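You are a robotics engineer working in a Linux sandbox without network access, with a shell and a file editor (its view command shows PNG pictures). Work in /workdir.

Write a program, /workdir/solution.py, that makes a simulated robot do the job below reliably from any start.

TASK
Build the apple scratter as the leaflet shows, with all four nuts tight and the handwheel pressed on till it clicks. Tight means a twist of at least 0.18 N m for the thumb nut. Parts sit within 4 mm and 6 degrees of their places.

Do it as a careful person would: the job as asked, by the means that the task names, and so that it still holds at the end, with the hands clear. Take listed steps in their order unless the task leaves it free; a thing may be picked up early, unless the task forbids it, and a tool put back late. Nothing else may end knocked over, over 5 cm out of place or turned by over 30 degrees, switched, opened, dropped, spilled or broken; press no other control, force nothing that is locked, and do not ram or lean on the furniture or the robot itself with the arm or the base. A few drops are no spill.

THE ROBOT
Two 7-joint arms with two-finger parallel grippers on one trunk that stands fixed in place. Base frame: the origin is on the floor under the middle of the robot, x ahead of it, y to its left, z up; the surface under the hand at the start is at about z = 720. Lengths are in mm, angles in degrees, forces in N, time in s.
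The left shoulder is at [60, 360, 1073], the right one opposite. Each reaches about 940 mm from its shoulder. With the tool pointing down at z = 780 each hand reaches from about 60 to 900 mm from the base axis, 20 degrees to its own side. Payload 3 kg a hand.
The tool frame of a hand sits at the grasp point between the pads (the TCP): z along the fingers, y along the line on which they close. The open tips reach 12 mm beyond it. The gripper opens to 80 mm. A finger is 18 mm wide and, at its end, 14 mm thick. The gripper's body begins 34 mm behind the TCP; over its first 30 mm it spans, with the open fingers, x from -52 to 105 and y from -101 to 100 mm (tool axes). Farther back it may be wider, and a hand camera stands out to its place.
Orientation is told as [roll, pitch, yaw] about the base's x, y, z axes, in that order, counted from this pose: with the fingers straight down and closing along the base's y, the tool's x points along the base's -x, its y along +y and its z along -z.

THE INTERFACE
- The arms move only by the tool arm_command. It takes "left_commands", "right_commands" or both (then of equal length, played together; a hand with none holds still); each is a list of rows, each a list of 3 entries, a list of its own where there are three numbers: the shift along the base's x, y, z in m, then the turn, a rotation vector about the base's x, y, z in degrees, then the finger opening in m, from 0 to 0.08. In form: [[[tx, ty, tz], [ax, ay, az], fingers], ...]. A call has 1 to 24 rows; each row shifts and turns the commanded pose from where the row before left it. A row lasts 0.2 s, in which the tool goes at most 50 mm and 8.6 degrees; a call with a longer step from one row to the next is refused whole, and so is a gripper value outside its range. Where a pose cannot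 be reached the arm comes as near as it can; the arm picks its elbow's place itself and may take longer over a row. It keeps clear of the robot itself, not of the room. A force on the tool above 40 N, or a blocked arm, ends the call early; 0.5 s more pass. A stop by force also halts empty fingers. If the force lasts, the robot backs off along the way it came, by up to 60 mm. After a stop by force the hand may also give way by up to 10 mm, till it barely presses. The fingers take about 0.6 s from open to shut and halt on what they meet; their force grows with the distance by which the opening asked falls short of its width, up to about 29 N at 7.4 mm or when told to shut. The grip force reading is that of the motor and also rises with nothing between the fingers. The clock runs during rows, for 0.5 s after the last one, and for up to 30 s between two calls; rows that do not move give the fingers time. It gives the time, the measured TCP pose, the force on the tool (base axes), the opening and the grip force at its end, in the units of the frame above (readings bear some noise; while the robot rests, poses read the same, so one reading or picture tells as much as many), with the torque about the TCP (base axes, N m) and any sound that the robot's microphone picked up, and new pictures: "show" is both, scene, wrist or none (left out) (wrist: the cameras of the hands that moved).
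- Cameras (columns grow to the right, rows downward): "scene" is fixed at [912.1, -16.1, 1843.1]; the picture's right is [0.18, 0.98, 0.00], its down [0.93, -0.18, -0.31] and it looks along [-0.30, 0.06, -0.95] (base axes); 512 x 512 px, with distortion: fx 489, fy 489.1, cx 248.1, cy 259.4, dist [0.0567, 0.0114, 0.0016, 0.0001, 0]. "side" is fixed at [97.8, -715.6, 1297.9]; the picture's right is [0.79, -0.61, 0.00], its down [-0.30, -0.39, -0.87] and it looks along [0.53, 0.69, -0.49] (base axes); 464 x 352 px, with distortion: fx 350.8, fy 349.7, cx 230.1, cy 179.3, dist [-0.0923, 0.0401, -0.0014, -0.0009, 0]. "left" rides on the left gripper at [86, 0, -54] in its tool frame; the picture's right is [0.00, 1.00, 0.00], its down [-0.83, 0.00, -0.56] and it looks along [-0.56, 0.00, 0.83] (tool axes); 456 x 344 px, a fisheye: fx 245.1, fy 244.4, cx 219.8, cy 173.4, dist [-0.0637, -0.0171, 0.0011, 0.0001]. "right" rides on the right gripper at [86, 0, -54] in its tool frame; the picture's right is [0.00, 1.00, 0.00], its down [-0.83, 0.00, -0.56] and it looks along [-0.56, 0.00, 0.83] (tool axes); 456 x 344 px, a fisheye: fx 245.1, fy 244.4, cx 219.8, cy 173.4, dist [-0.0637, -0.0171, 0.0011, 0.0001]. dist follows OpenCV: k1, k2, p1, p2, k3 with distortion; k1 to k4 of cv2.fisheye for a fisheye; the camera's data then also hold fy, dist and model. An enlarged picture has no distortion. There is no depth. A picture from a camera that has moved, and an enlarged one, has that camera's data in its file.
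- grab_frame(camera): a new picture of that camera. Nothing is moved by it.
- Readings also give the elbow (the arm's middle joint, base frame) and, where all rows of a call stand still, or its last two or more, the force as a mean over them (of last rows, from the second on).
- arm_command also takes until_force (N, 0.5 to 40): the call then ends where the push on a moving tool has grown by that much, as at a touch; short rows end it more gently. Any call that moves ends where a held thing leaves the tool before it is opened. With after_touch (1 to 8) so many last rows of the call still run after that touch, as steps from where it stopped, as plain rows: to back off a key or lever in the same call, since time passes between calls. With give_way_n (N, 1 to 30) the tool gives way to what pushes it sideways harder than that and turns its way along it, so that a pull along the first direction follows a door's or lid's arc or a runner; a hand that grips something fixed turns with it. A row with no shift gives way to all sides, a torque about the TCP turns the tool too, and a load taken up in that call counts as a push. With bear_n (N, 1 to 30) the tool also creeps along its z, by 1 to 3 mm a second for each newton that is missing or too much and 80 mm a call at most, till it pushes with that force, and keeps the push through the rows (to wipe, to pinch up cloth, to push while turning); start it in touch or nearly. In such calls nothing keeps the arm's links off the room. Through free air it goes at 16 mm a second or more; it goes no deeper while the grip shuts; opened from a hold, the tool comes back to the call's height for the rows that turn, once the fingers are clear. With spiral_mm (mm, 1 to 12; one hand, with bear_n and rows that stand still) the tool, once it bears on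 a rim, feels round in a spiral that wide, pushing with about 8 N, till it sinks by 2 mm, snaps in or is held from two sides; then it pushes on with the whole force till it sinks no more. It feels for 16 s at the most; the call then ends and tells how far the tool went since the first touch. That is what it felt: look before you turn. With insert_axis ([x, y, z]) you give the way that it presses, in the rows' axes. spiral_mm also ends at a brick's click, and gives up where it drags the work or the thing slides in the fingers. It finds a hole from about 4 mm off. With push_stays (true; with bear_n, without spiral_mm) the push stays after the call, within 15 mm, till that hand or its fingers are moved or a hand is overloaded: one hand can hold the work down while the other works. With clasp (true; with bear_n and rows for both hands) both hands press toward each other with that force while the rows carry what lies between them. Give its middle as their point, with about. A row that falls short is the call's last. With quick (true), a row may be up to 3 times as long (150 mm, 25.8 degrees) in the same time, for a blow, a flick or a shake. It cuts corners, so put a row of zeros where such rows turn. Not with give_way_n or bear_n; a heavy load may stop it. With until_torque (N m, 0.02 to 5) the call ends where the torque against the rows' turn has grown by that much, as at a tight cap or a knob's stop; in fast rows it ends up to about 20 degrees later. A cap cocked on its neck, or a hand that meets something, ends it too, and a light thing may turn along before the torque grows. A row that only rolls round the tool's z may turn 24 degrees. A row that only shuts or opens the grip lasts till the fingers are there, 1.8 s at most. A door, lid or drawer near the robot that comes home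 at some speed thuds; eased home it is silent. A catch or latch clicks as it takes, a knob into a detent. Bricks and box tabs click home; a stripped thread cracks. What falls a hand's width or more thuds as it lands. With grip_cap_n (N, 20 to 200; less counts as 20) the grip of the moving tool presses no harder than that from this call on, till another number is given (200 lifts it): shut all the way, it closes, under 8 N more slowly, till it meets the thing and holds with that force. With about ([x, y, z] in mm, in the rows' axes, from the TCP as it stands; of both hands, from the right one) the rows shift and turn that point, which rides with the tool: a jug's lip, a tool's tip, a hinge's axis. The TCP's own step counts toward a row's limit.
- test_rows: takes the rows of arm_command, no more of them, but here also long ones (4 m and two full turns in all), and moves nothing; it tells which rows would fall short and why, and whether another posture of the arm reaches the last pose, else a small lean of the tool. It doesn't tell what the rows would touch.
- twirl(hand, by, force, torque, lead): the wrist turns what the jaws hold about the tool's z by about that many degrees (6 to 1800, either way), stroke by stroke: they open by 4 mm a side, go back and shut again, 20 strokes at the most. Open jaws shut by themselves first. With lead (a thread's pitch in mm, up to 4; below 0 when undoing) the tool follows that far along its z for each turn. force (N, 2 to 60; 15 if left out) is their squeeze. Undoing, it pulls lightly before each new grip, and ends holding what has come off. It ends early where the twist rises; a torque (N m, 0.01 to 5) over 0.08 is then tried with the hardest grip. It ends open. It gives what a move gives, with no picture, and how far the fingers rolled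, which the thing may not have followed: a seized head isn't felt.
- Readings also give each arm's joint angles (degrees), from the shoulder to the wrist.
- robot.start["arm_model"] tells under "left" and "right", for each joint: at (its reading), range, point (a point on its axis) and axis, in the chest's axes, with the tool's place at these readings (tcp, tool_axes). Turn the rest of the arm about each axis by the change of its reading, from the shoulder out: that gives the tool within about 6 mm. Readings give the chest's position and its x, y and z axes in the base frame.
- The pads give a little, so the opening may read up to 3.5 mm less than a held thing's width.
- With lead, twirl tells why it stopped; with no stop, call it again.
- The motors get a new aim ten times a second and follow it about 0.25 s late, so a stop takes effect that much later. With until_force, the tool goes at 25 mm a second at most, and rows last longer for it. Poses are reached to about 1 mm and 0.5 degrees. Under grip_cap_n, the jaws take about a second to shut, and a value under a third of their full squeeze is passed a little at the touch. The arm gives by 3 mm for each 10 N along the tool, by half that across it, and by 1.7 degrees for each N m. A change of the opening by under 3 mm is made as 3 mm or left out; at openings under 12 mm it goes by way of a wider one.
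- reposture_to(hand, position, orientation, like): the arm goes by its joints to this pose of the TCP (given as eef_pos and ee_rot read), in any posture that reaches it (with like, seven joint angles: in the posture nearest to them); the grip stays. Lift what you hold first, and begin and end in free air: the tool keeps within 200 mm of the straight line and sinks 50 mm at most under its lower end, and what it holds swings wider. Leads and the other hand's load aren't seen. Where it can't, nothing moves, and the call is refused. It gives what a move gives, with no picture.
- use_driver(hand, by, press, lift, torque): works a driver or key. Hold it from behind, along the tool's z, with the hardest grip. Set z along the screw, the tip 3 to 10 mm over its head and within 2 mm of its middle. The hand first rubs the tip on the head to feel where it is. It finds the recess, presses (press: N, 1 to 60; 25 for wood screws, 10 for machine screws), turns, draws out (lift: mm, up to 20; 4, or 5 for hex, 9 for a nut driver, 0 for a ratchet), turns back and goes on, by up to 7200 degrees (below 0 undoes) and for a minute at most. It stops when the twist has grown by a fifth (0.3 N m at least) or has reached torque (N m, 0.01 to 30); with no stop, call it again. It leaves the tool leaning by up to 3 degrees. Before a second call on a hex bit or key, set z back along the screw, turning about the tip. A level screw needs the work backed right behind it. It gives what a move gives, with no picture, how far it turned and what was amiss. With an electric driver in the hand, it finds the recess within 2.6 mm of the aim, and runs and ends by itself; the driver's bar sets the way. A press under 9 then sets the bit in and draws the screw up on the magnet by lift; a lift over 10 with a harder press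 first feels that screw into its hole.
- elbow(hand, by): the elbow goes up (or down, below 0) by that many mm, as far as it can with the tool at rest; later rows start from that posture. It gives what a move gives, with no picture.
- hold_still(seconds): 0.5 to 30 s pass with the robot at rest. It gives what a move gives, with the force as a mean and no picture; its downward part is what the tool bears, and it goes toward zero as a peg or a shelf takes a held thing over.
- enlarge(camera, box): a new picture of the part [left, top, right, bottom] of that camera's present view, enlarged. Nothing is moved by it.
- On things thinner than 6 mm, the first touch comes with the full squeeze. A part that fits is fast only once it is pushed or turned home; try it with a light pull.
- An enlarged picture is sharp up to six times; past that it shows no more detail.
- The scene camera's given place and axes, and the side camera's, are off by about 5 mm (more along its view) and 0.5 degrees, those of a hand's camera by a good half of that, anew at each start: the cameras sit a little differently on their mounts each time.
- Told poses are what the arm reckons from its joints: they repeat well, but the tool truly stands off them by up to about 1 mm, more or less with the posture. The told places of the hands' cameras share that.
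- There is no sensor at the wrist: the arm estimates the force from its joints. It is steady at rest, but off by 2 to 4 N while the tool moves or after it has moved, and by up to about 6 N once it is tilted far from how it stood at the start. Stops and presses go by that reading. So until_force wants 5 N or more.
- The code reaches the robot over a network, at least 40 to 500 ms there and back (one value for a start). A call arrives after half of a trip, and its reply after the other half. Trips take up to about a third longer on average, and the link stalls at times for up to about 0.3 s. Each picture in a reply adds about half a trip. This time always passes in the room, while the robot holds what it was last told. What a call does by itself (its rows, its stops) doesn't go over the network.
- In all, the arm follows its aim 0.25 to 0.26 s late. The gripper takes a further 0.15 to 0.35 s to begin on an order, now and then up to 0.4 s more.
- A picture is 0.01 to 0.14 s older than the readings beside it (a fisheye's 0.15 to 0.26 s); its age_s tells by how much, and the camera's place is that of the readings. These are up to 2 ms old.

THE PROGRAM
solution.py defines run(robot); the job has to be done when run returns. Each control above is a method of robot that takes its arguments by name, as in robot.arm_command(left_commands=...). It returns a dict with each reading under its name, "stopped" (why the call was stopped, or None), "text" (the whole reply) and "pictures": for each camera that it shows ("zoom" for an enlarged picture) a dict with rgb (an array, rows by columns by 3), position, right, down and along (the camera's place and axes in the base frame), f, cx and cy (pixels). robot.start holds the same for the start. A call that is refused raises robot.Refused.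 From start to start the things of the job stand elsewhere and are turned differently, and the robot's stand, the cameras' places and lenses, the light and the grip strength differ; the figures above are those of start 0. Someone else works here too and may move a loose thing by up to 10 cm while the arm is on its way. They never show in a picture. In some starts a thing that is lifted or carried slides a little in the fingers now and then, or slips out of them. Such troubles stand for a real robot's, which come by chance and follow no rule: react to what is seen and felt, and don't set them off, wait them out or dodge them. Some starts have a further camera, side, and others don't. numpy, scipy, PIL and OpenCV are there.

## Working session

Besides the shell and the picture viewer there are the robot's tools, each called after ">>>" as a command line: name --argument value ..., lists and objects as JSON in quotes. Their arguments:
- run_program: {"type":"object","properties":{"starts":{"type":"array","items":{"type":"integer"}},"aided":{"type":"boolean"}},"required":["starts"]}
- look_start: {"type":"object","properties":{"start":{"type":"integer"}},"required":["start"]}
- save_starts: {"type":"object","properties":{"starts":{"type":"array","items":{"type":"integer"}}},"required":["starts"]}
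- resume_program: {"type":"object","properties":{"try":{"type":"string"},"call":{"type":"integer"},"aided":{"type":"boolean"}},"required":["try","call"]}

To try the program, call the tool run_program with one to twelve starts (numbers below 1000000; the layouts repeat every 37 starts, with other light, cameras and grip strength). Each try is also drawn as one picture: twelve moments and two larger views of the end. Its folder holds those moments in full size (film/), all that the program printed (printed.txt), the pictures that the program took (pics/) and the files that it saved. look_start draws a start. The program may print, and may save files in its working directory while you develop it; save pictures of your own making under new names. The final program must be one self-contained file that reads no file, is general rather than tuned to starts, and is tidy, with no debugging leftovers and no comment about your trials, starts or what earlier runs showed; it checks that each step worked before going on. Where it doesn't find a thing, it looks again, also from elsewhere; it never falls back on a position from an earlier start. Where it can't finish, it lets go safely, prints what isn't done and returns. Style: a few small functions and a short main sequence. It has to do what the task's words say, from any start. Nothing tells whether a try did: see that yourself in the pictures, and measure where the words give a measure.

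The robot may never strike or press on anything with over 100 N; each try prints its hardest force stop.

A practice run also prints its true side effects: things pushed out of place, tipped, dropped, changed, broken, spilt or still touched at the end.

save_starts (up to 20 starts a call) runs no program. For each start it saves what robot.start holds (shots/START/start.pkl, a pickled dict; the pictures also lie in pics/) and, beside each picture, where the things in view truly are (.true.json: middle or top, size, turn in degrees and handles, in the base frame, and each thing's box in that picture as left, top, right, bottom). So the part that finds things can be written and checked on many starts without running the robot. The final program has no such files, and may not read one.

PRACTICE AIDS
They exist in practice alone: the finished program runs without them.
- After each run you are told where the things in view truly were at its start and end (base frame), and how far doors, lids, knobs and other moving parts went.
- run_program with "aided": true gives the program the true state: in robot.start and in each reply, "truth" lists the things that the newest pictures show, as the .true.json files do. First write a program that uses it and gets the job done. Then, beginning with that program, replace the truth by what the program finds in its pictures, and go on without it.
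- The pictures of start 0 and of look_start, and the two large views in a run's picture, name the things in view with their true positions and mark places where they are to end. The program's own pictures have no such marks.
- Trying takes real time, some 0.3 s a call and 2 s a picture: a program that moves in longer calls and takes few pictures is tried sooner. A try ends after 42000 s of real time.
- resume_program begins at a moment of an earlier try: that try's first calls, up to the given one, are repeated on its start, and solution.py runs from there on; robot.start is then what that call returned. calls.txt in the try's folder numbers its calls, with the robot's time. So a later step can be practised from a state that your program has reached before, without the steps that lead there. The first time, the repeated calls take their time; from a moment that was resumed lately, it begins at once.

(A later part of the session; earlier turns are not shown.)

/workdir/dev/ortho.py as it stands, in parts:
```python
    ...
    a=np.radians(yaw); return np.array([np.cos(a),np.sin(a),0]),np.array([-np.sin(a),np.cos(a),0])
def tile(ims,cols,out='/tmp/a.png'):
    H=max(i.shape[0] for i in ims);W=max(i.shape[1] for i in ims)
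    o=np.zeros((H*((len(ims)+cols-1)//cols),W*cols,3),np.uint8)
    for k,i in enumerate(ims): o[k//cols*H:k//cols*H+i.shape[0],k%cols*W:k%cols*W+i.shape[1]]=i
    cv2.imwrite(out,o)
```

>>> run_program --starts '[172,173,174,175,176,177,178,179,180,181,182,183]'

```text
start 172: the program ran to its end; ended at 2176 s after 978 calls; force stops 0; side effects: none; picture: runs/065_start172/film.png
truly, at the start (base frame, mm): scratter base middle [583.0, 75.0, 801.0], turned -90.0 degrees; pulp dish middle [354.0, 406.0, 735.0], turned -128.0 degrees; oak cheek middle [564.0, 192.0, 770.0], turned -89.0 degrees; top rail middle [597.0, -75.0, 731.0], turned -78.0 degrees; bronze bush middle [399.0, -27.0, 733.0], turned -81.0 degrees; oak cheek middle [520.0, 251.0, 770.0], turned 91.0 degrees; top rail middle [567.0, -152.0, 731.0], turned -97.0 degrees; bronze bush middle [429.0, -149.0, 733.0], turned 132.0 degrees; breast board middle [550.0, 350.0, 768.0], turned 0.0 degrees; breast board middle [550.0, 310.0, 768.0], turned 0.0 degrees; studded drum middle [741.0, 259.0, 758.0], turned 180.0 degrees; green hopper middle [534.0, -309.0, 751.0], turned 27.0 degrees; thumb nut middle [751.0, 9.0, 731.0], turned -83.0 degrees; thumb nut middle [746.0, -113.0, 731.0], turned 88.0 degrees; thumb nut middle [809.0, 215.0, 731.0], turned -163.0 degrees; thumb nut middle [769.0, -64.0, 731.0], turned 172.0 degrees
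truly, at the end (base frame, mm): scratter base middle [586.0, 71.0, 801.0], turned -92.0 degrees; pulp dish middle [586.0, 70.0, 750.0], turned 88.0 degrees; oak cheek middle [589.0, 130.0, 790.0], turned 88.0 degrees; top rail middle [588.0, 130.0, 851.0], turned 88.0 degrees; bronze bush middle [583.0, 10.0, 827.0], turned -93.0 degrees; oak cheek middle [583.0, 10.0, 790.0], turned -92.0 degrees; top rail middle [584.0, 11.0, 851.0], turned -92.0 degrees; bronze bush middle [589.0, 130.0, 827.0], turned 88.0 degrees; breast board middle [548.0, 72.0, 820.0], turned -93.0 degrees; breast board middle [624.0, 69.0, 820.0], turned -93.0 degrees; studded drum middle [585.0, 53.0, 833.0], turned -3.0 degrees; green hopper middle [587.0, 71.0, 893.0], turned 88.0 degrees; thumb nut middle [504.0, 14.0, 881.0], turned -72.0 degrees; thumb nut middle [668.0, 128.0, 881.0], turned 180.0 degrees; thumb nut middle [664.0, 8.0, 881.0], turned 15.0 degrees; thumb nut middle [508.0, 134.0, 881.0], turned 14.0 degrees
The scratter is built.

start 173: the program ran to its end; ended at 2427 s after 1001 calls; force stops 0; side effects: none; picture: runs/065_start173/film.png
truly, at the start (base frame, mm): scratter base middle [637.0, -40.0, 801.0], turned -91.0 degrees; pulp dish middle [768.0, 389.0, 735.0], turned -59.0 degrees; oak cheek middle [584.0, 79.0, 770.0], turned -95.0 degrees; top rail middle [646.0, -175.0, 731.0], turned -92.0 degrees; bronze bush middle [744.0, -240.0, 733.0], turned -93.0 degrees; oak cheek middle [549.0, 151.0, 770.0], turned 81.0 degrees; top rail middle [432.0, -137.0, 731.0], turned 157.0 degrees; bronze bush middle [468.0, -344.0, 733.0], turned 57.0 degrees; breast board middle [600.0, 250.0, 768.0], turned 0.0 degrees; breast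 board middle [600.0, 210.0, 768.0], turned 0.0 degrees; studded drum middle [791.0, 159.0, 758.0], turned 180.0 degrees; green hopper middle [652.0, -403.0, 751.0], turned -20.0 degrees; thumb nut middle [853.0, -242.0, 731.0], turned 10.0 degrees; thumb nut middle [881.0, 222.0, 731.0], turned 93.0 degrees; thumb nut middle [786.0, -120.0, 731.0], turned 126.0 degrees; thumb nut middle [783.0, -192.0, 731.0], turned -106.0 degrees
truly, at the end (base frame, mm): scratter base middle [643.0, -48.0, 801.0], turned -94.0 degrees; pulp dish middle [644.0, -48.0, 750.0], turned 86.0 degrees; oak cheek middle [640.0, -107.0, 790.0], turned -94.0 degrees; top rail middle [649.0, 11.0, 851.0], turned 85.0 degrees; bronze bush middle [640.0, -107.0, 827.0], turned -94.0 degrees; oak cheek middle [649.0, 12.0, 790.0], turned 86.0 degrees; top rail middle [639.0, -108.0, 851.0], turned -94.0 degrees; bronze bush middle [649.0, 13.0, 827.0], turned 86.0 degrees; breast board middle [607.0, -44.0, 820.0], turned -94.0 degrees; breast board middle [683.0, -51.0, 820.0], turned 86.0 degrees; studded drum middle [644.0, -64.0, 833.0], turned 176.0 degrees; green hopper middle [645.0, -47.0, 893.0], turned 86.0 degrees; thumb nut middle [719.0, -114.0, 881.0], turned -130.0 degrees; thumb nut middle [728.0, 6.0, 881.0], turned 7.0 degrees; thumb nut middle [568.0, 18.0, 881.0], turned -12.0 degrees; thumb nut middle [559.0, -102.0, 881.0], turned -153.0 degrees
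The scratter is built.

start 174: the program ran to its end; ended at 3016 s after 1284 calls; force stops 0; side effects: none; picture: runs/065_start174/film.png
truly, at the start (base frame, mm): scratter base middle [683.0, -38.0, 801.0], turned -91.0 degrees; pulp dish middle [401.0, 179.0, 735.0], turned 74.0 degrees; oak cheek middle [593.0, 86.0, 770.0], turned -97.0 degrees; top rail middle [704.0, -164.0, 731.0], turned 88.0 degrees; bronze bush middle [797.0, -229.0, 733.0], turned -161.0 degrees; oak cheek middle [648.0, 164.0, 770.0], turned 92.0 degrees; top rail middle [528.0, -183.0, 731.0], turned 178.0 degrees; bronze bush middle [465.0, -457.0, 733.0], turned -134.0 degrees; breast board middle [650.0, 250.0, 768.0], turned 0.0 degrees; breast board middle [650.0, 210.0, 768.0], turned 0.0 degrees; studded drum middle [841.0, 159.0, 758.0], turned 180.0 degrees; green hopper middle [693.0, -376.0, 751.0], turned 14.0 degrees; thumb nut middle [834.0, -25.0, 731.0], turned 92.0 degrees; thumb nut middle [829.0, -163.0, 731.0], turned -3.0 degrees; thumb nut middle [914.0, 250.0, 731.0], turned 76.0 degrees; thumb nut middle [520.0, 25.0, 731.0], turned -68.0 degrees
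truly, at the end (base frame, mm): scratter base middle [686.0, -38.0, 801.0], turned -93.0 degrees; pulp dish middle [687.0, -38.0, 750.0], turned -93.0 degrees; oak cheek middle [684.0, -98.0, 790.0], turned -93.0 degrees; top rail middle [690.0, 21.0, 851.0], turned 87.0 degrees; bronze bush middle [684.0, -98.0, 827.0], turned 87.0 degrees; oak cheek middle [690.0, 21.0, 790.0], turned 87.0 degrees; top rail middle [684.0, -98.0, 851.0], turned 87.0 degrees; bronze bush middle [690.0, 22.0, 827.0], turned -93.0 degrees; breast board middle [649.0, -37.0, 820.0], turned -93.0 degrees; breast board middle [725.0, -40.0, 820.0], turned -93.0 degrees; studded drum middle [685.0, -55.0, 833.0], turned 177.0 degrees; green hopper middle [687.0, -37.0, 893.0], turned 87.0 degrees; thumb nut middle [769.0, 18.0, 881.0], turned 137.0 degrees; thumb nut middle [763.0, -102.0, 881.0], turned 146.0 degrees; thumb nut middle [603.0, -94.0, 881.0], turned -49.0 degrees; thumb nut middle [609.0, 26.0, 881.0], turned -123.0 degrees
Trouble: the right hand was stopped: stopped in row 7 (right hand): the held thing left the tool; the commanded pose is now the measured one
Trouble: the wheel is not where it was
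Trouble: the left hand was stopped: stopped in row 7 (left hand): the held thing left the tool; the commanded pose is now the measured one
Trouble: the left hand was stopped: stopped in row 3 (left hand): the held thing left the tool; the commanded pose is now the measured one
Trouble: the right hand was stopped: stopped in row 11 (right hand): the held thing left the tool; the commanded pose is now the measured one
The scratter is built.

start 175: the program ran to its end; ended at 2212 s after 989 calls; force stops 0; side effects: none; picture: runs/065_start175/film.png
truly, at the start (base frame, mm): scratter base middle [526.0, -100.0, 801.0], turned -86.0 degrees; pulp dish middle [635.0, 371.0, 735.0], turned 8.0 degrees; oak cheek middle [506.0, 34.0, 770.0], turned -83.0 degrees; top rail middle [564.0, -231.0, 731.0], turned -90.0 degrees; bronze bush middle [682.0, -95.0, 733.0], turned 155.0 degrees; oak cheek middle [567.0, 110.0, 770.0], turned 97.0 degrees; top rail middle [378.0, -219.0, 731.0], turned 175.0 degrees; bronze bush middle [330.0, -461.0, 733.0], turned -172.0 degrees; breast board middle [550.0, 200.0, 768.0], turned 0.0 degrees; breast board middle [550.0, 160.0, 768.0], turned 0.0 degrees; studded drum middle [741.0, 109.0, 758.0], turned 180.0 degrees; green hopper middle [601.0, -501.0, 751.0], turned 162.0 degrees; thumb nut middle [808.0, 22.0, 731.0], turned 17.0 degrees; thumb nut middle [580.0, -300.0, 731.0], turned 46.0 degrees; thumb nut middle [769.0, -159.0, 731.0], turned 14.0 degrees; thumb nut middle [721.0, -226.0, 731.0], turned 69.0 degrees
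truly, at the end (base frame, mm): scratter base middle [527.0, -102.0, 801.0], turned -85.0 degrees; pulp dish middle [527.0, -102.0, 750.0], turned -85.0 degrees; oak cheek middle [533.0, -162.0, 790.0], turned -85.0 degrees; top rail middle [522.0, -43.0, 851.0], turned -85.0 degrees; bronze bush middle [521.0, -42.0, 827.0], turned 95.0 degrees; oak cheek middle [521.0, -43.0, 790.0], turned 95.0 degrees; top rail middle [533.0, -162.0, 851.0], turned 96.0 degrees; bronze bush middle [533.0, -163.0, 827.0], turned 95.0 degrees; breast board middle [490.0, -107.0, 820.0], turned 95.0 degrees; breast board middle [565.0, -100.0, 820.0], turned 95.0 degrees; studded drum middle [529.0, -120.0, 833.0], turned -175.0 degrees; green hopper middle [528.0, -103.0, 893.0], turned -85.0 degrees; thumb nut middle [442.0, -50.0, 881.0], turned 145.0 degrees; thumb nut middle [453.0, -169.0, 881.0], turned 64.0 degrees; thumb nut middle [601.0, -35.0, 881.0], turned 144.0 degrees; thumb nut middle [612.0, -154.0, 881.0], turned 75.0 degrees
The scratter is built.

start 176: the program ran to its end; ended at 2551 s after 1005 calls; force stops 0; side effects: none; picture: runs/065_start176/film.png
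truly, at the start (base frame, mm): scratter base middle [600.0, 53.0, 801.0], turned -92.0 degrees; pulp dish middle [524.0, 525.0, 735.0], turned -101.0 degrees; oak cheek middle [505.0, 180.0, 770.0], turned -86.0 degrees; top rail middle [546.0, -90.0, 731.0], turned 108.0 degrees; bronze bush middle [366.0, -130.0, 733.0], turned -22.0 degrees; oak cheek middle [559.0, 253.0, 770.0], turned 75.0 degrees; top rail middle [625.0, -173.0, 731.0], turned 97.0 degrees; bronze bush middle [482.0, -283.0, 733.0], turned 72.0 degrees; breast board middle [550.0, 350.0, 768.0], turned 0.0 degrees; breast board middle [550.0, 310.0, 768.0], turned 0.0 degrees; studded drum middle [741.0, 259.0, 758.0], turned 180.0 degrees; green hopper middle [711.0, -335.0, 751.0], turned -9.0 degrees; thumb nut middle [808.0, 112.0, 731.0], turned -98.0 degrees; thumb nut middle [745.0, -91.0, 731.0], turned 171.0 degrees; thumb nut middle [792.0, -16.0, 731.0], turned 156.0 degrees; thumb nut middle [806.0, 42.0, 731.0], turned -25.0 degrees
truly, at the end (base frame, mm): scratter base middle [595.0, 52.0, 801.0], turned -96.0 degrees; pulp dish middle [595.0, 51.0, 750.0], turned 84.0 degrees; oak cheek middle [602.0, 111.0, 790.0], turned 84.0 degrees; top rail middle [589.0, -7.0, 851.0], turned 84.0 degrees; bronze bush middle [588.0, -8.0, 827.0], turned 84.0 degrees; oak cheek middle [588.0, -8.0, 790.0], turned -96.0 degrees; top rail middle [602.0, 112.0, 851.0], turned 84.0 degrees; bronze bush middle [602.0, 112.0, 827.0], turned 84.0 degrees; breast board middle [558.0, 56.0, 820.0], turned -97.0 degrees; breast board middle [633.0, 49.0, 820.0], turned -97.0 degrees; studded drum middle [593.0, 35.0, 833.0], turned -7.0 degrees; green hopper middle [596.0, 52.0, 893.0],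 turned 84.0 degrees; thumb nut middle [681.0, 103.0, 881.0], turned 94.0 degrees; thumb nut middle [522.0, 120.0, 881.0], turned 105.0 degrees; thumb nut middle [668.0, -16.0, 881.0], turned -4.0 degrees; thumb nut middle [509.0, 1.0, 881.0], turned 60.0 degrees
The scratter is built.

start 177: the program ran to its end; ended at 3490 s after 1361 calls; force stops 0; side effects: none; picture: runs/065_start177/film.png
truly, at the start (base frame, mm): scratter base middle [586.0, 37.0, 801.0], turned -84.0 degrees; pulp dish middle [353.0, 414.0, 735.0], turned 132.0 degrees; oak cheek middle [488.0, 187.0, 770.0], turned -100.0 degrees; top rail middle [630.0, -86.0, 731.0], turned -93.0 degrees; bronze bush middle [371.0, -285.0, 733.0], turned -56.0 degrees; oak cheek middle [596.0, 258.0, 770.0], turned 89.0 degrees; top rail middle [619.0, -144.0, 731.0], turned -89.0 degrees; bronze bush middle [358.0, -104.0, 733.0], turned -116.0 degrees; breast board middle [550.0, 350.0, 768.0], turned 0.0 degrees; breast board middle [550.0, 310.0, 768.0], turned 0.0 degrees; studded drum middle [741.0, 259.0, 758.0], turned 180.0 degrees; green hopper middle [626.0, -271.0, 751.0], turned 4.0 degrees; thumb nut middle [748.0, 414.0, 731.0], turned -71.0 degrees; thumb nut middle [415.0, -13.0, 731.0], turned 41.0 degrees; thumb nut middle [749.0, 84.0, 731.0], turned 179.0 degrees; thumb nut middle [775.0, -69.0, 731.0], turned -121.0 degrees
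truly, at the end (base frame, mm): scratter base middle [582.0, 41.0, 801.0], turned -85.0 degrees; pulp dish middle [581.0, 40.0, 750.0], turned 96.0 degrees; oak cheek middle [576.0, 101.0, 790.0], turned 95.0 degrees; top rail middle [587.0, -19.0, 851.0], turned 95.0 degrees; bronze bush middle [576.0, 101.0, 827.0], turned -85.0 degrees; oak cheek middle [586.0, -19.0, 790.0], turned -85.0 degrees; top rail middle [576.0, 100.0, 851.0], turned -85.0 degrees; bronze bush middle [586.0, -19.0, 827.0], turned -85.0 degrees; breast board middle [543.0, 37.0, 820.0], turned -85.0 degrees; breast board middle [619.0, 44.0, 820.0], turned -85.0 degrees; studded drum middle [582.0, 24.0, 833.0], turned 5.0 degrees; green hopper middle [581.0, 41.0, 893.0], turned 95.0 degrees; thumb nut middle [656.0, 107.0, 881.0], turned 143.0 degrees; thumb nut middle [507.0, -26.0, 881.0], turned 57.0 degrees; thumb nut middle [667.0, -12.0, 881.0], turned 57.0 degrees; thumb nut middle [497.0, 93.0, 881.0], turned -77.0 degrees
Trouble: the right hand was stopped: stopped in row 8 (right hand): the held thing left the tool; the commanded pose is now the measured one
Trouble: the nut has slid too far in the fingers
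Trouble: the nut is not where it was
Trouble: the left hand was stopped: stopped in row 7 (left hand): the held thing left the tool; the commanded pose is now the measured one
Trouble: the left hand was stopped: stopped in row 7 (left hand): the held thing left the tool; the commanded pose is now the measured one
Trouble: the right hand was stopped: stopped in row 20 (right hand): the held thing left the tool; the commanded pose is now the measured one
The scratter is built.

start 178: the program ran to its end; ended at 2735 s after 1062 calls; force stops 0; side effects: none; picture: runs/065_start178/film.png
truly, at the start (base frame, mm): scratter base middle [585.0, 0.0, 801.0], turned -90.0 degrees; pulp dish middle [399.0, 97.0, 735.0], turned -11.0 degrees; oak cheek middle [579.0, 142.0, 770.0], turned -87.0 degrees; top rail middle [588.0, -160.0, 731.0], turned -91.0 degrees; bronze bush middle [428.0, -53.0, 733.0], turned -12.0 degrees; oak cheek middle [555.0, 212.0, 770.0], turned 92.0 degrees; top rail middle [347.0, -202.0, 731.0], turned -98.0 degrees; bronze bush middle [342.0, -91.0, 733.0], turned -63.0 degrees; breast board middle [550.0, 300.0, 768.0], turned 0.0 degrees; breast board middle [550.0, 260.0, 768.0], turned 0.0 degrees; studded drum middle [741.0, 209.0, 758.0], turned 180.0 degrees; green hopper middle [561.0, -420.0, 751.0], turned -68.0 degrees; thumb nut middle [774.0, 15.0, 731.0], turned -176.0 degrees; thumb nut middle [775.0, -32.0, 731.0], turned -163.0 degrees; thumb nut middle [720.0, -122.0, 731.0], turned -68.0 degrees; thumb nut middle [790.0, -182.0, 731.0], turned -40.0 degrees
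truly, at the end (base frame, mm): scratter base middle [584.0, 1.0, 801.0], turned -92.0 degrees; pulp dish middle [584.0, 1.0, 750.0], turned 88.0 degrees; oak cheek middle [585.0, 60.0, 790.0], turned 88.0 degrees; top rail middle [585.0, 60.0, 851.0], turned 88.0 degrees; bronze bush middle [581.0, -59.0, 827.0], turned 88.0 degrees; oak cheek middle [581.0, -59.0, 790.0], turned -92.0 degrees; top rail middle [581.0, -59.0, 851.0], turned 88.0 degrees; bronze bush middle [586.0, 60.0, 827.0], turned 88.0 degrees; breast board middle [546.0, 1.0, 820.0], turned -92.0 degrees; breast board middle [621.0, -1.0, 820.0], turned -92.0 degrees; studded drum middle [583.0, -16.0, 833.0], turned -2.0 degrees; green hopper middle [584.0, 1.0, 893.0], turned 88.0 degrees; thumb nut middle [505.0, 63.0, 881.0], turned -50.0 degrees; thumb nut middle [502.0, -57.0, 881.0], turned 0.0 degrees; thumb nut middle [662.0, -62.0, 881.0], turned 141.0 degrees; thumb nut middle [665.0, 58.0, 881.0], turned 81.0 degrees
Trouble: the fingers missed the bush
The scratter is built.

start 179: the program ran to its end; ended at 2894 s after 1116 calls; force stops 0; side effects: none; picture: runs/065_start179/film.png
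truly, at the start (base frame, mm): scratter base middle [583.0, -4.0, 801.0], turned -82.0 degrees; pulp dish middle [676.0, 406.0, 735.0], turned -123.0 degrees; oak cheek middle [571.0, 142.0, 770.0], turned -80.0 degrees; top rail middle [349.0, -21.0, 731.0], turned -50.0 degrees; bronze bush middle [501.0, -183.0, 733.0], turned -172.0 degrees; oak cheek middle [587.0, 200.0, 770.0], turned 87.0 degrees; top rail middle [854.0, -378.0, 731.0], turned 90.0 degrees; bronze bush middle [425.0, -148.0, 733.0], turned 60.0 degrees; breast board middle [550.0, 300.0, 768.0], turned 0.0 degrees; breast board middle [550.0, 260.0, 768.0], turned 0.0 degrees; studded drum middle [741.0, 209.0, 758.0], turned 180.0 degrees; green hopper middle [595.0, -326.0, 751.0], turned -10.0 degrees; thumb nut middle [591.0, -170.0, 731.0], turned -40.0 degrees; thumb nut middle [697.0, -144.0, 731.0], turned -172.0 degrees; thumb nut middle [770.0, 24.0, 731.0], turned -121.0 degrees; thumb nut middle [749.0, -34.0, 731.0], turned 133.0 degrees
truly, at the end (base frame, mm): scratter base middle [572.0, -2.0, 801.0], turned -86.0 degrees; pulp dish middle [572.0, -3.0, 750.0], turned 94.0 degrees; oak cheek middle [568.0, 58.0, 790.0], turned 94.0 degrees; top rail middle [568.0, 58.0, 851.0], turned 94.0 degrees; bronze bush middle [568.0, 59.0, 827.0], turned 94.0 degrees; oak cheek middle [575.0, -61.0, 790.0], turned -86.0 degrees; top rail middle [577.0, -62.0, 851.0], turned 94.0 degrees; bronze bush middle [575.0, -62.0, 827.0], turned -86.0 degrees; breast board middle [534.0, -5.0, 820.0], turned -87.0 degrees; breast board middle [609.0, 2.0, 820.0], turned -87.0 degrees; studded drum middle [573.0, -19.0, 833.0], turned 4.0 degrees; green hopper middle [571.0, -1.0, 893.0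], turned 94.0 degrees; thumb nut middle [656.0, -56.0, 881.0], turned -36.0 degrees; thumb nut middle [647.0, 63.0, 881.0], turned -65.0 degrees; thumb nut middle [496.0, -68.0, 881.0], turned -174.0 degrees; thumb nut middle [487.0, 51.0, 881.0], turned -159.0 degrees
Trouble: the fingers missed the nut
Trouble: the right hand was stopped: stopped in row 14 (right hand): the held thing left the tool; the commanded pose is now the measured one
The scratter is built.

start 180: the program ran to its end; ended at 2240 s after 975 calls; force stops 0; side effects: none; picture: runs/065_start180/film.png
truly, at the start (base frame, mm): scratter base middle [541.0, -81.0, 801.0], turned -95.0 degrees; pulp dish middle [441.0, 345.0, 735.0], turned 65.0 degrees; oak cheek middle [510.0, 38.0, 770.0], turned -90.0 degrees; top rail middle [570.0, -215.0, 731.0], turned -92.0 degrees; bronze bush middle [574.0, -341.0, 733.0], turned -75.0 degrees; oak cheek middle [595.0, 101.0, 770.0], turned 97.0 degrees; top rail middle [603.0, -282.0, 731.0], turned -82.0 degrees; bronze bush middle [347.0, -449.0, 733.0], turned -68.0 degrees; breast board middle [550.0, 200.0, 768.0], turned 0.0 degrees; breast board middle [550.0, 160.0, 768.0], turned 0.0 degrees; studded drum middle [741.0, 109.0, 758.0], turned 180.0 degrees; green hopper middle [646.0, -548.0, 751.0], turned -126.0 degrees; thumb nut middle [646.0, 220.0, 731.0], turned 3.0 degrees; thumb nut middle [790.0, -90.0, 731.0], turned 116.0 degrees; thumb nut middle [644.0, 42.0, 731.0], turned 99.0 degrees; thumb nut middle [736.0, -239.0, 731.0], turned 158.0 degrees
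truly, at the end (base frame, mm): scratter base middle [540.0, -81.0, 801.0], turned -94.0 degrees; pulp dish middle [541.0, -82.0, 750.0], turned 86.0 degrees; oak cheek middle [536.0, -142.0, 790.0], turned -94.0 degrees; top rail middle [545.0, -21.0, 851.0], turned 86.0 degrees; bronze bush middle [536.0, -142.0, 827.0], turned -95.0 degrees; oak cheek middle [545.0, -22.0, 790.0], turned 86.0 degrees; top rail middle [536.0, -141.0, 851.0], turned 86.0 degrees; bronze bush middle [545.0, -21.0, 827.0], turned 86.0 degrees; breast board middle [503.0, -79.0, 820.0], turned 86.0 degrees; breast board middle [578.0, -84.0, 820.0], turned 86.0 degrees; studded drum middle [539.0, -99.0, 833.0], turned 175.0 degrees; green hopper middle [541.0, -82.0, 893.0], turned -94.0 degrees; thumb nut middle [465.0, -16.0, 881.0], turned -35.0 degrees; thumb nut middle [624.0, -27.0, 881.0], turned -126.0 degrees; thumb nut middle [456.0, -135.0, 881.0], turned 43.0 degrees; thumb nut middle [616.0, -147.0, 881.0], turned -112.0 degrees
The scratter is built.

start 181: the program ran to its end; ended at 2797 s after 1157 calls; force stops 0; side effects: none; picture: runs/065_start181/film.png
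truly, at the start (base frame, mm): scratter base middle [686.0, -37.0, 801.0], turned -89.0 degrees; pulp dish middle [576.0, 363.0, 735.0], turned 76.0 degrees; oak cheek middle [679.0, 78.0, 770.0], turned -90.0 degrees; top rail middle [513.0, 42.0, 731.0], turned -171.0 degrees; bronze bush middle [602.0, -392.0, 733.0], turned 138.0 degrees; oak cheek middle [695.0, 132.0, 770.0], turned 85.0 degrees; top rail middle [464.0, -237.0, 731.0], turned -46.0 degrees; bronze bush middle [533.0, -456.0, 733.0], turned 172.0 degrees; breast board middle [650.0, 250.0, 768.0], turned 0.0 degrees; breast board middle [650.0, 210.0, 768.0], turned 0.0 degrees; studded drum middle [841.0, 159.0, 758.0], turned 180.0 degrees; green hopper middle [764.0, -393.0, 751.0], turned 2.0 degrees; thumb nut middle [813.0, -151.0, 731.0], turned -176.0 degrees; thumb nut middle [838.0, -16.0, 731.0], turned 28.0 degrees; thumb nut middle [867.0, -85.0, 731.0], turned -1.0 degrees; thumb nut middle [819.0, -220.0, 731.0], turned -91.0 degrees
truly, at the end (base frame, mm): scratter base middle [687.0, -39.0, 801.0], turned -92.0 degrees; pulp dish middle [688.0, -40.0, 750.0], turned -92.0 degrees; oak cheek middle [690.0, 20.0, 790.0], turned 88.0 degrees; top rail middle [690.0, 20.0, 851.0], turned 88.0 degrees; bronze bush middle [686.0, -99.0, 827.0], turned 88.0 degrees; oak cheek middle [686.0, -99.0, 790.0], turned -92.0 degrees; top rail middle [686.0, -99.0, 851.0], turned -92.0 degrees; bronze bush middle [691.0, 21.0, 827.0], turned 88.0 degrees; breast board middle [650.0, -38.0, 820.0], turned -92.0 degrees; breast board middle [726.0, -41.0, 820.0], turned -92.0 degrees; studded drum middle [687.0, -56.0, 833.0], turned 178.0 degrees; green hopper middle [688.0, -40.0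, 893.0], turned 88.0 degrees; thumb nut middle [765.0, -102.0, 881.0], turned 19.0 degrees; thumb nut middle [769.0, 18.0, 881.0], turned 48.0 degrees; thumb nut middle [605.0, -96.0, 881.0], turned 116.0 degrees; thumb nut middle [609.0, 24.0, 881.0], turned 91.0 degrees
Trouble: the scratter is not where it was
The scratter is built.

start 182: the program ran to its end; ended at 2277 s after 985 calls; force stops 0; side effects: none; picture: runs/065_start182/film.png
truly, at the start (base frame, mm): scratter base middle [578.0, -34.0, 801.0], turned -88.0 degrees; pulp dish middle [720.0, 396.0, 735.0], turned 69.0 degrees; oak cheek middle [511.0, 101.0, 770.0], turned -94.0 degrees; top rail middle [636.0, -200.0, 731.0], turned -90.0 degrees; bronze bush middle [423.0, -372.0, 733.0], turned -174.0 degrees; oak cheek middle [586.0, 163.0, 770.0], turned 88.0 degrees; top rail middle [566.0, -238.0, 731.0], turned -89.0 degrees; bronze bush middle [456.0, -292.0, 733.0], turned -108.0 degrees; breast board middle [550.0, 250.0, 768.0], turned 0.0 degrees; breast board middle [550.0, 210.0, 768.0], turned 0.0 degrees; studded drum middle [741.0, 159.0, 758.0], turned 180.0 degrees; green hopper middle [610.0, -385.0, 751.0], turned -1.0 degrees; thumb nut middle [737.0, 9.0, 731.0], turned -68.0 degrees; thumb nut middle [806.0, -40.0, 731.0], turned -7.0 degrees; thumb nut middle [379.0, -97.0, 731.0], turned 157.0 degrees; thumb nut middle [773.0, -152.0, 731.0], turned -87.0 degrees
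truly, at the end (base frame, mm): scratter base middle [569.0, -28.0, 801.0], turned -91.0 degrees; pulp dish middle [568.0, -28.0, 750.0], turned -91.0 degrees; oak cheek middle [566.0, -87.0, 790.0], turned -91.0 degrees; top rail middle [569.0, 32.0, 851.0], turned 89.0 degrees; bronze bush middle [570.0, 33.0, 827.0], turned 89.0 degrees; oak cheek middle [570.0, 32.0, 790.0], turned 89.0 degrees; top rail middle [566.0, -88.0, 851.0], turned 89.0 degrees; bronze bush middle [567.0, -88.0, 827.0], turned -91.0 degrees; breast board middle [530.0, -26.0, 820.0], turned -92.0 degrees; breast board middle [606.0, -27.0, 820.0], turned 88.0 degrees; studded drum middle [567.0, -45.0, 833.0], turned 178.0 degrees; green hopper middle [568.0, -27.0, 893.0], turned 89.0 degrees; thumb nut middle [490.0, 34.0, 881.0], turned 149.0 degrees; thumb nut middle [650.0, 30.0, 881.0], turned 149.0 degrees; thumb nut middle [487.0, -86.0, 881.0], turned -175.0 degrees; thumb nut middle [647.0, -90.0, 881.0], turned -14.0 degrees
The scratter is built.

start 183: the program ran to its end; ended at 2741 s after 1189 calls; force stops 0; side effects: none; picture: runs/065_start183/film.png
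truly, at the start (base frame, mm): scratter base middle [618.0, -46.0, 801.0], turned -85.0 degrees; pulp dish middle [396.0, 363.0, 735.0], turned -91.0 degrees; oak cheek middle [597.0, 83.0, 770.0], turned -87.0 degrees; top rail middle [567.0, -167.0, 731.0], turned -89.0 degrees; bronze bush middle [479.0, -253.0, 733.0], turned 162.0 degrees; oak cheek middle [577.0, 152.0, 770.0], turned 101.0 degrees; top rail middle [356.0, -221.0, 731.0], turned -3.0 degrees; bronze bush middle [578.0, -234.0, 733.0], turned 32.0 degrees; breast board middle [550.0, 250.0, 768.0], turned 0.0 degrees; breast board middle [550.0, 210.0, 768.0], turned 0.0 degrees; studded drum middle [741.0, 159.0, 758.0], turned 180.0 degrees; green hopper middle [592.0, -409.0, 751.0], turned 7.0 degrees; thumb nut middle [781.0, -186.0, 731.0], turned -131.0 degrees; thumb nut middle [714.0, -353.0, 731.0], turned 20.0 degrees; thumb nut middle [654.0, -267.0, 731.0], turned -76.0 degrees; thumb nut middle [719.0, -174.0, 731.0], turned -76.0 degrees
truly, at the end (base frame, mm): scratter base middle [625.0, -56.0, 801.0], turned -89.0 degrees; pulp dish middle [626.0, -56.0, 750.0], turned 91.0 degrees; oak cheek middle [626.0, -116.0, 790.0], turned -89.0 degrees; top rail middle [625.0, 4.0, 851.0], turned -89.0 degrees; bronze bush middle [625.0, 4.0, 827.0], turned 91.0 degrees; oak cheek middle [625.0, 4.0, 790.0], turned 91.0 degrees; top rail middle [627.0, -116.0, 851.0], turned 91.0 degrees; bronze bush middle [627.0, -116.0, 827.0], turned -89.0 degrees; breast board middle [588.0, -57.0, 820.0], turned -89.0 degrees; breast board middle [664.0, -56.0, 820.0], turned 90.0 degrees; studded drum middle [626.0, -73.0, 833.0], turned -179.0 degrees; green hopper middle [626.0,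 -57.0, 893.0], turned 91.0 degrees; thumb nut middle [704.0, 6.0, 881.0], turned -114.0 degrees; thumb nut middle [706.0, -114.0, 881.0], turned -167.0 degrees; thumb nut middle [546.0, -117.0, 881.0], turned -117.0 degrees; thumb nut middle [544.0, 3.0, 881.0], turned -173.0 degrees
Trouble: the right hand was stopped: stopped in row 8 (right hand): the held thing left the tool; the commanded pose is now the measured one
Trouble: the right hand was stopped: stopped in row 9 (right hand): the held thing left the tool; the commanded pose is now the measured one
Trouble: the right hand was stopped: stopped in row 9 (right hand): the held thing left the tool; the commanded pose is now the measured one
The scratter is built.
```

```bash
cd /workdir; cmp solution.py runs/065_start183/solution.py && echo "solution.py is the file that ran"; cat > /tmp/m2.py <<'EOF'
import sys,glob,cv2,numpy as np
ims=[]
for d in sorted(glob.glob(f'/workdir/runs/{sys.argv[1]}_start*')):
    im=cv2.imread(glob.glob(d+'/film/11_*.png')[0]); f=im.astype(int)
    green=(f[...,1]>f[...,2]+12)&(f[...,1]>f[...,0]+3)
    n,lab,st,c=cv2.connectedComponentsWithStats(cv2.dilate(np.uint8(green),np.ones((3,3),np.uint8))); x,y=c[1+st[1:,4].argmax()]
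    h=int(im.shape[0]*.16); o=cv2.resize(cv2.getRectSubPix(im,(2*h,2*h),(float(x),float(y))),(360,360),interpolation=cv2.INTER_CUBIC)
    o=np.uint8(255*(o/255)**.75); cv2.putText(o,d[-3:],(4,18),0,.6,(0,255,255),2); ims.append(o)
cv2.imwrite('/tmp/a.png',np.vstack([np.hstack(ims[i:i+4]) for i in range(0,len(ims),4)]))
EOF
python3 /tmp/m2.py 065; grep -c "held thing left" runs/065_start*/printed.txt; grep -h -v "held thing left\|is built" runs/065_start*/printed.txt | sort | uniq -c
```

```text
solution.py is the file that ran
runs/065_start172/printed.txt:0
runs/065_start173/printed.txt:0
runs/065_start174/printed.txt:4
runs/065_start175/printed.txt:0
runs/065_start176/printed.txt:0
runs/065_start177/printed.txt:4
runs/065_start178/printed.txt:0
runs/065_start179/printed.txt:1
runs/065_start180/printed.txt:0
runs/065_start181/printed.txt:0
runs/065_start182/printed.txt:0
runs/065_start183/printed.txt:3
      1 Trouble: the fingers missed the bush
      1 Trouble: the fingers missed the nut
      1 Trouble: the nut has slid too far in the fingers
      1 Trouble: the nut is not where it was
      1 Trouble: the scratter is not where it was
      1 Trouble: the wheel is not where it was
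```

View /tmp/a.png

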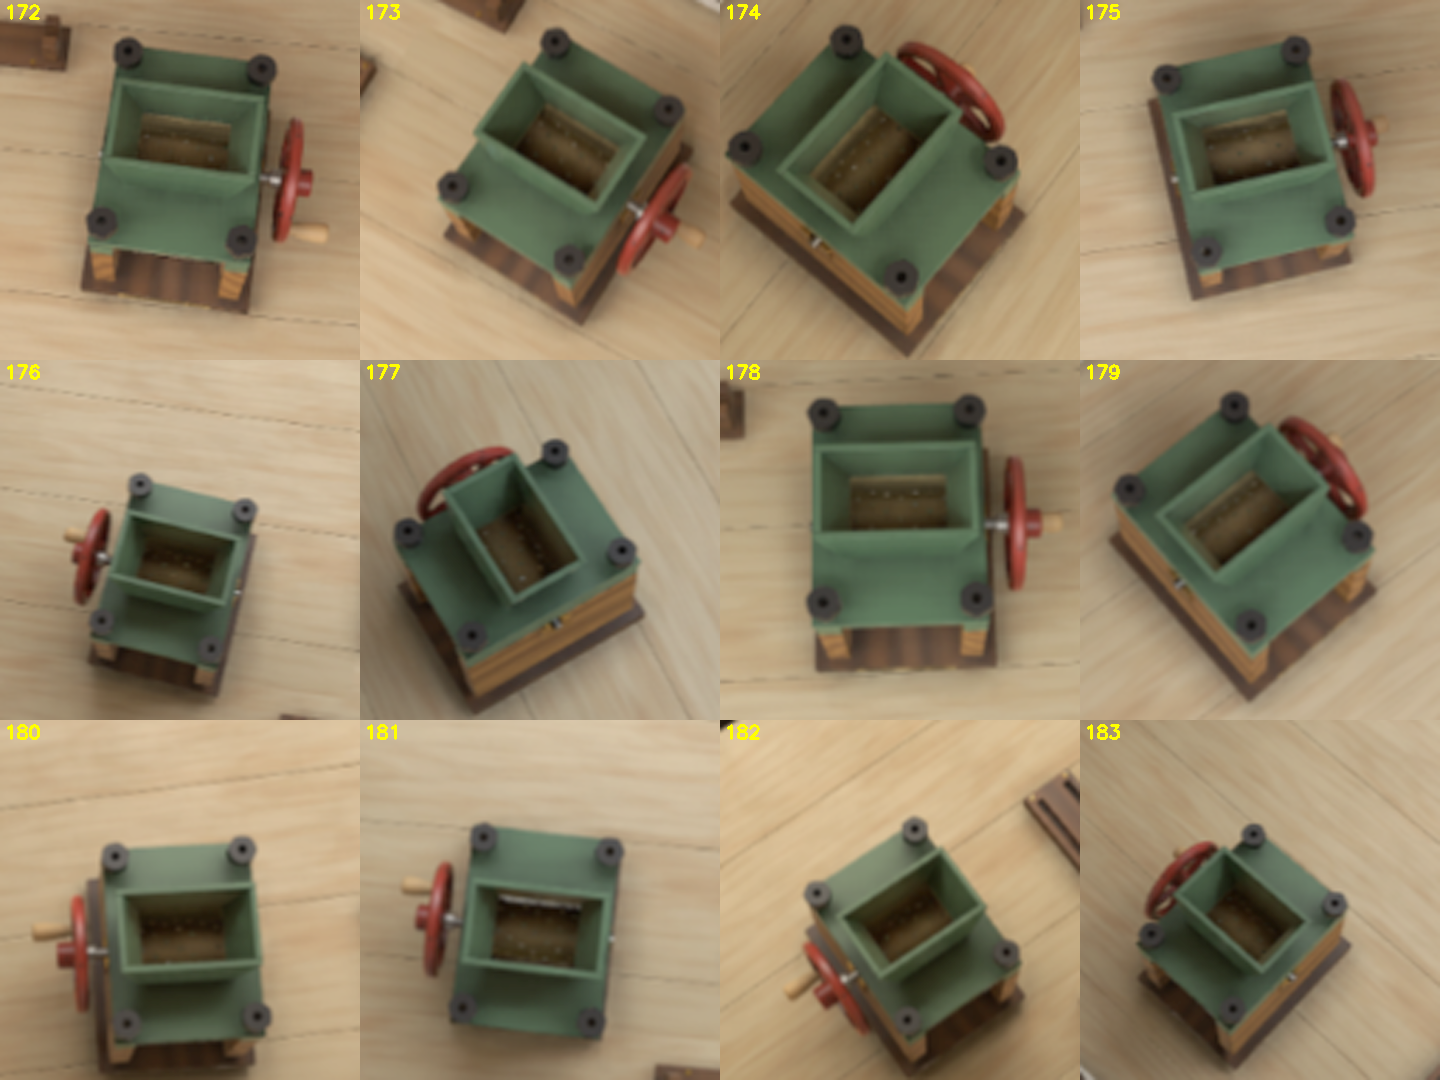

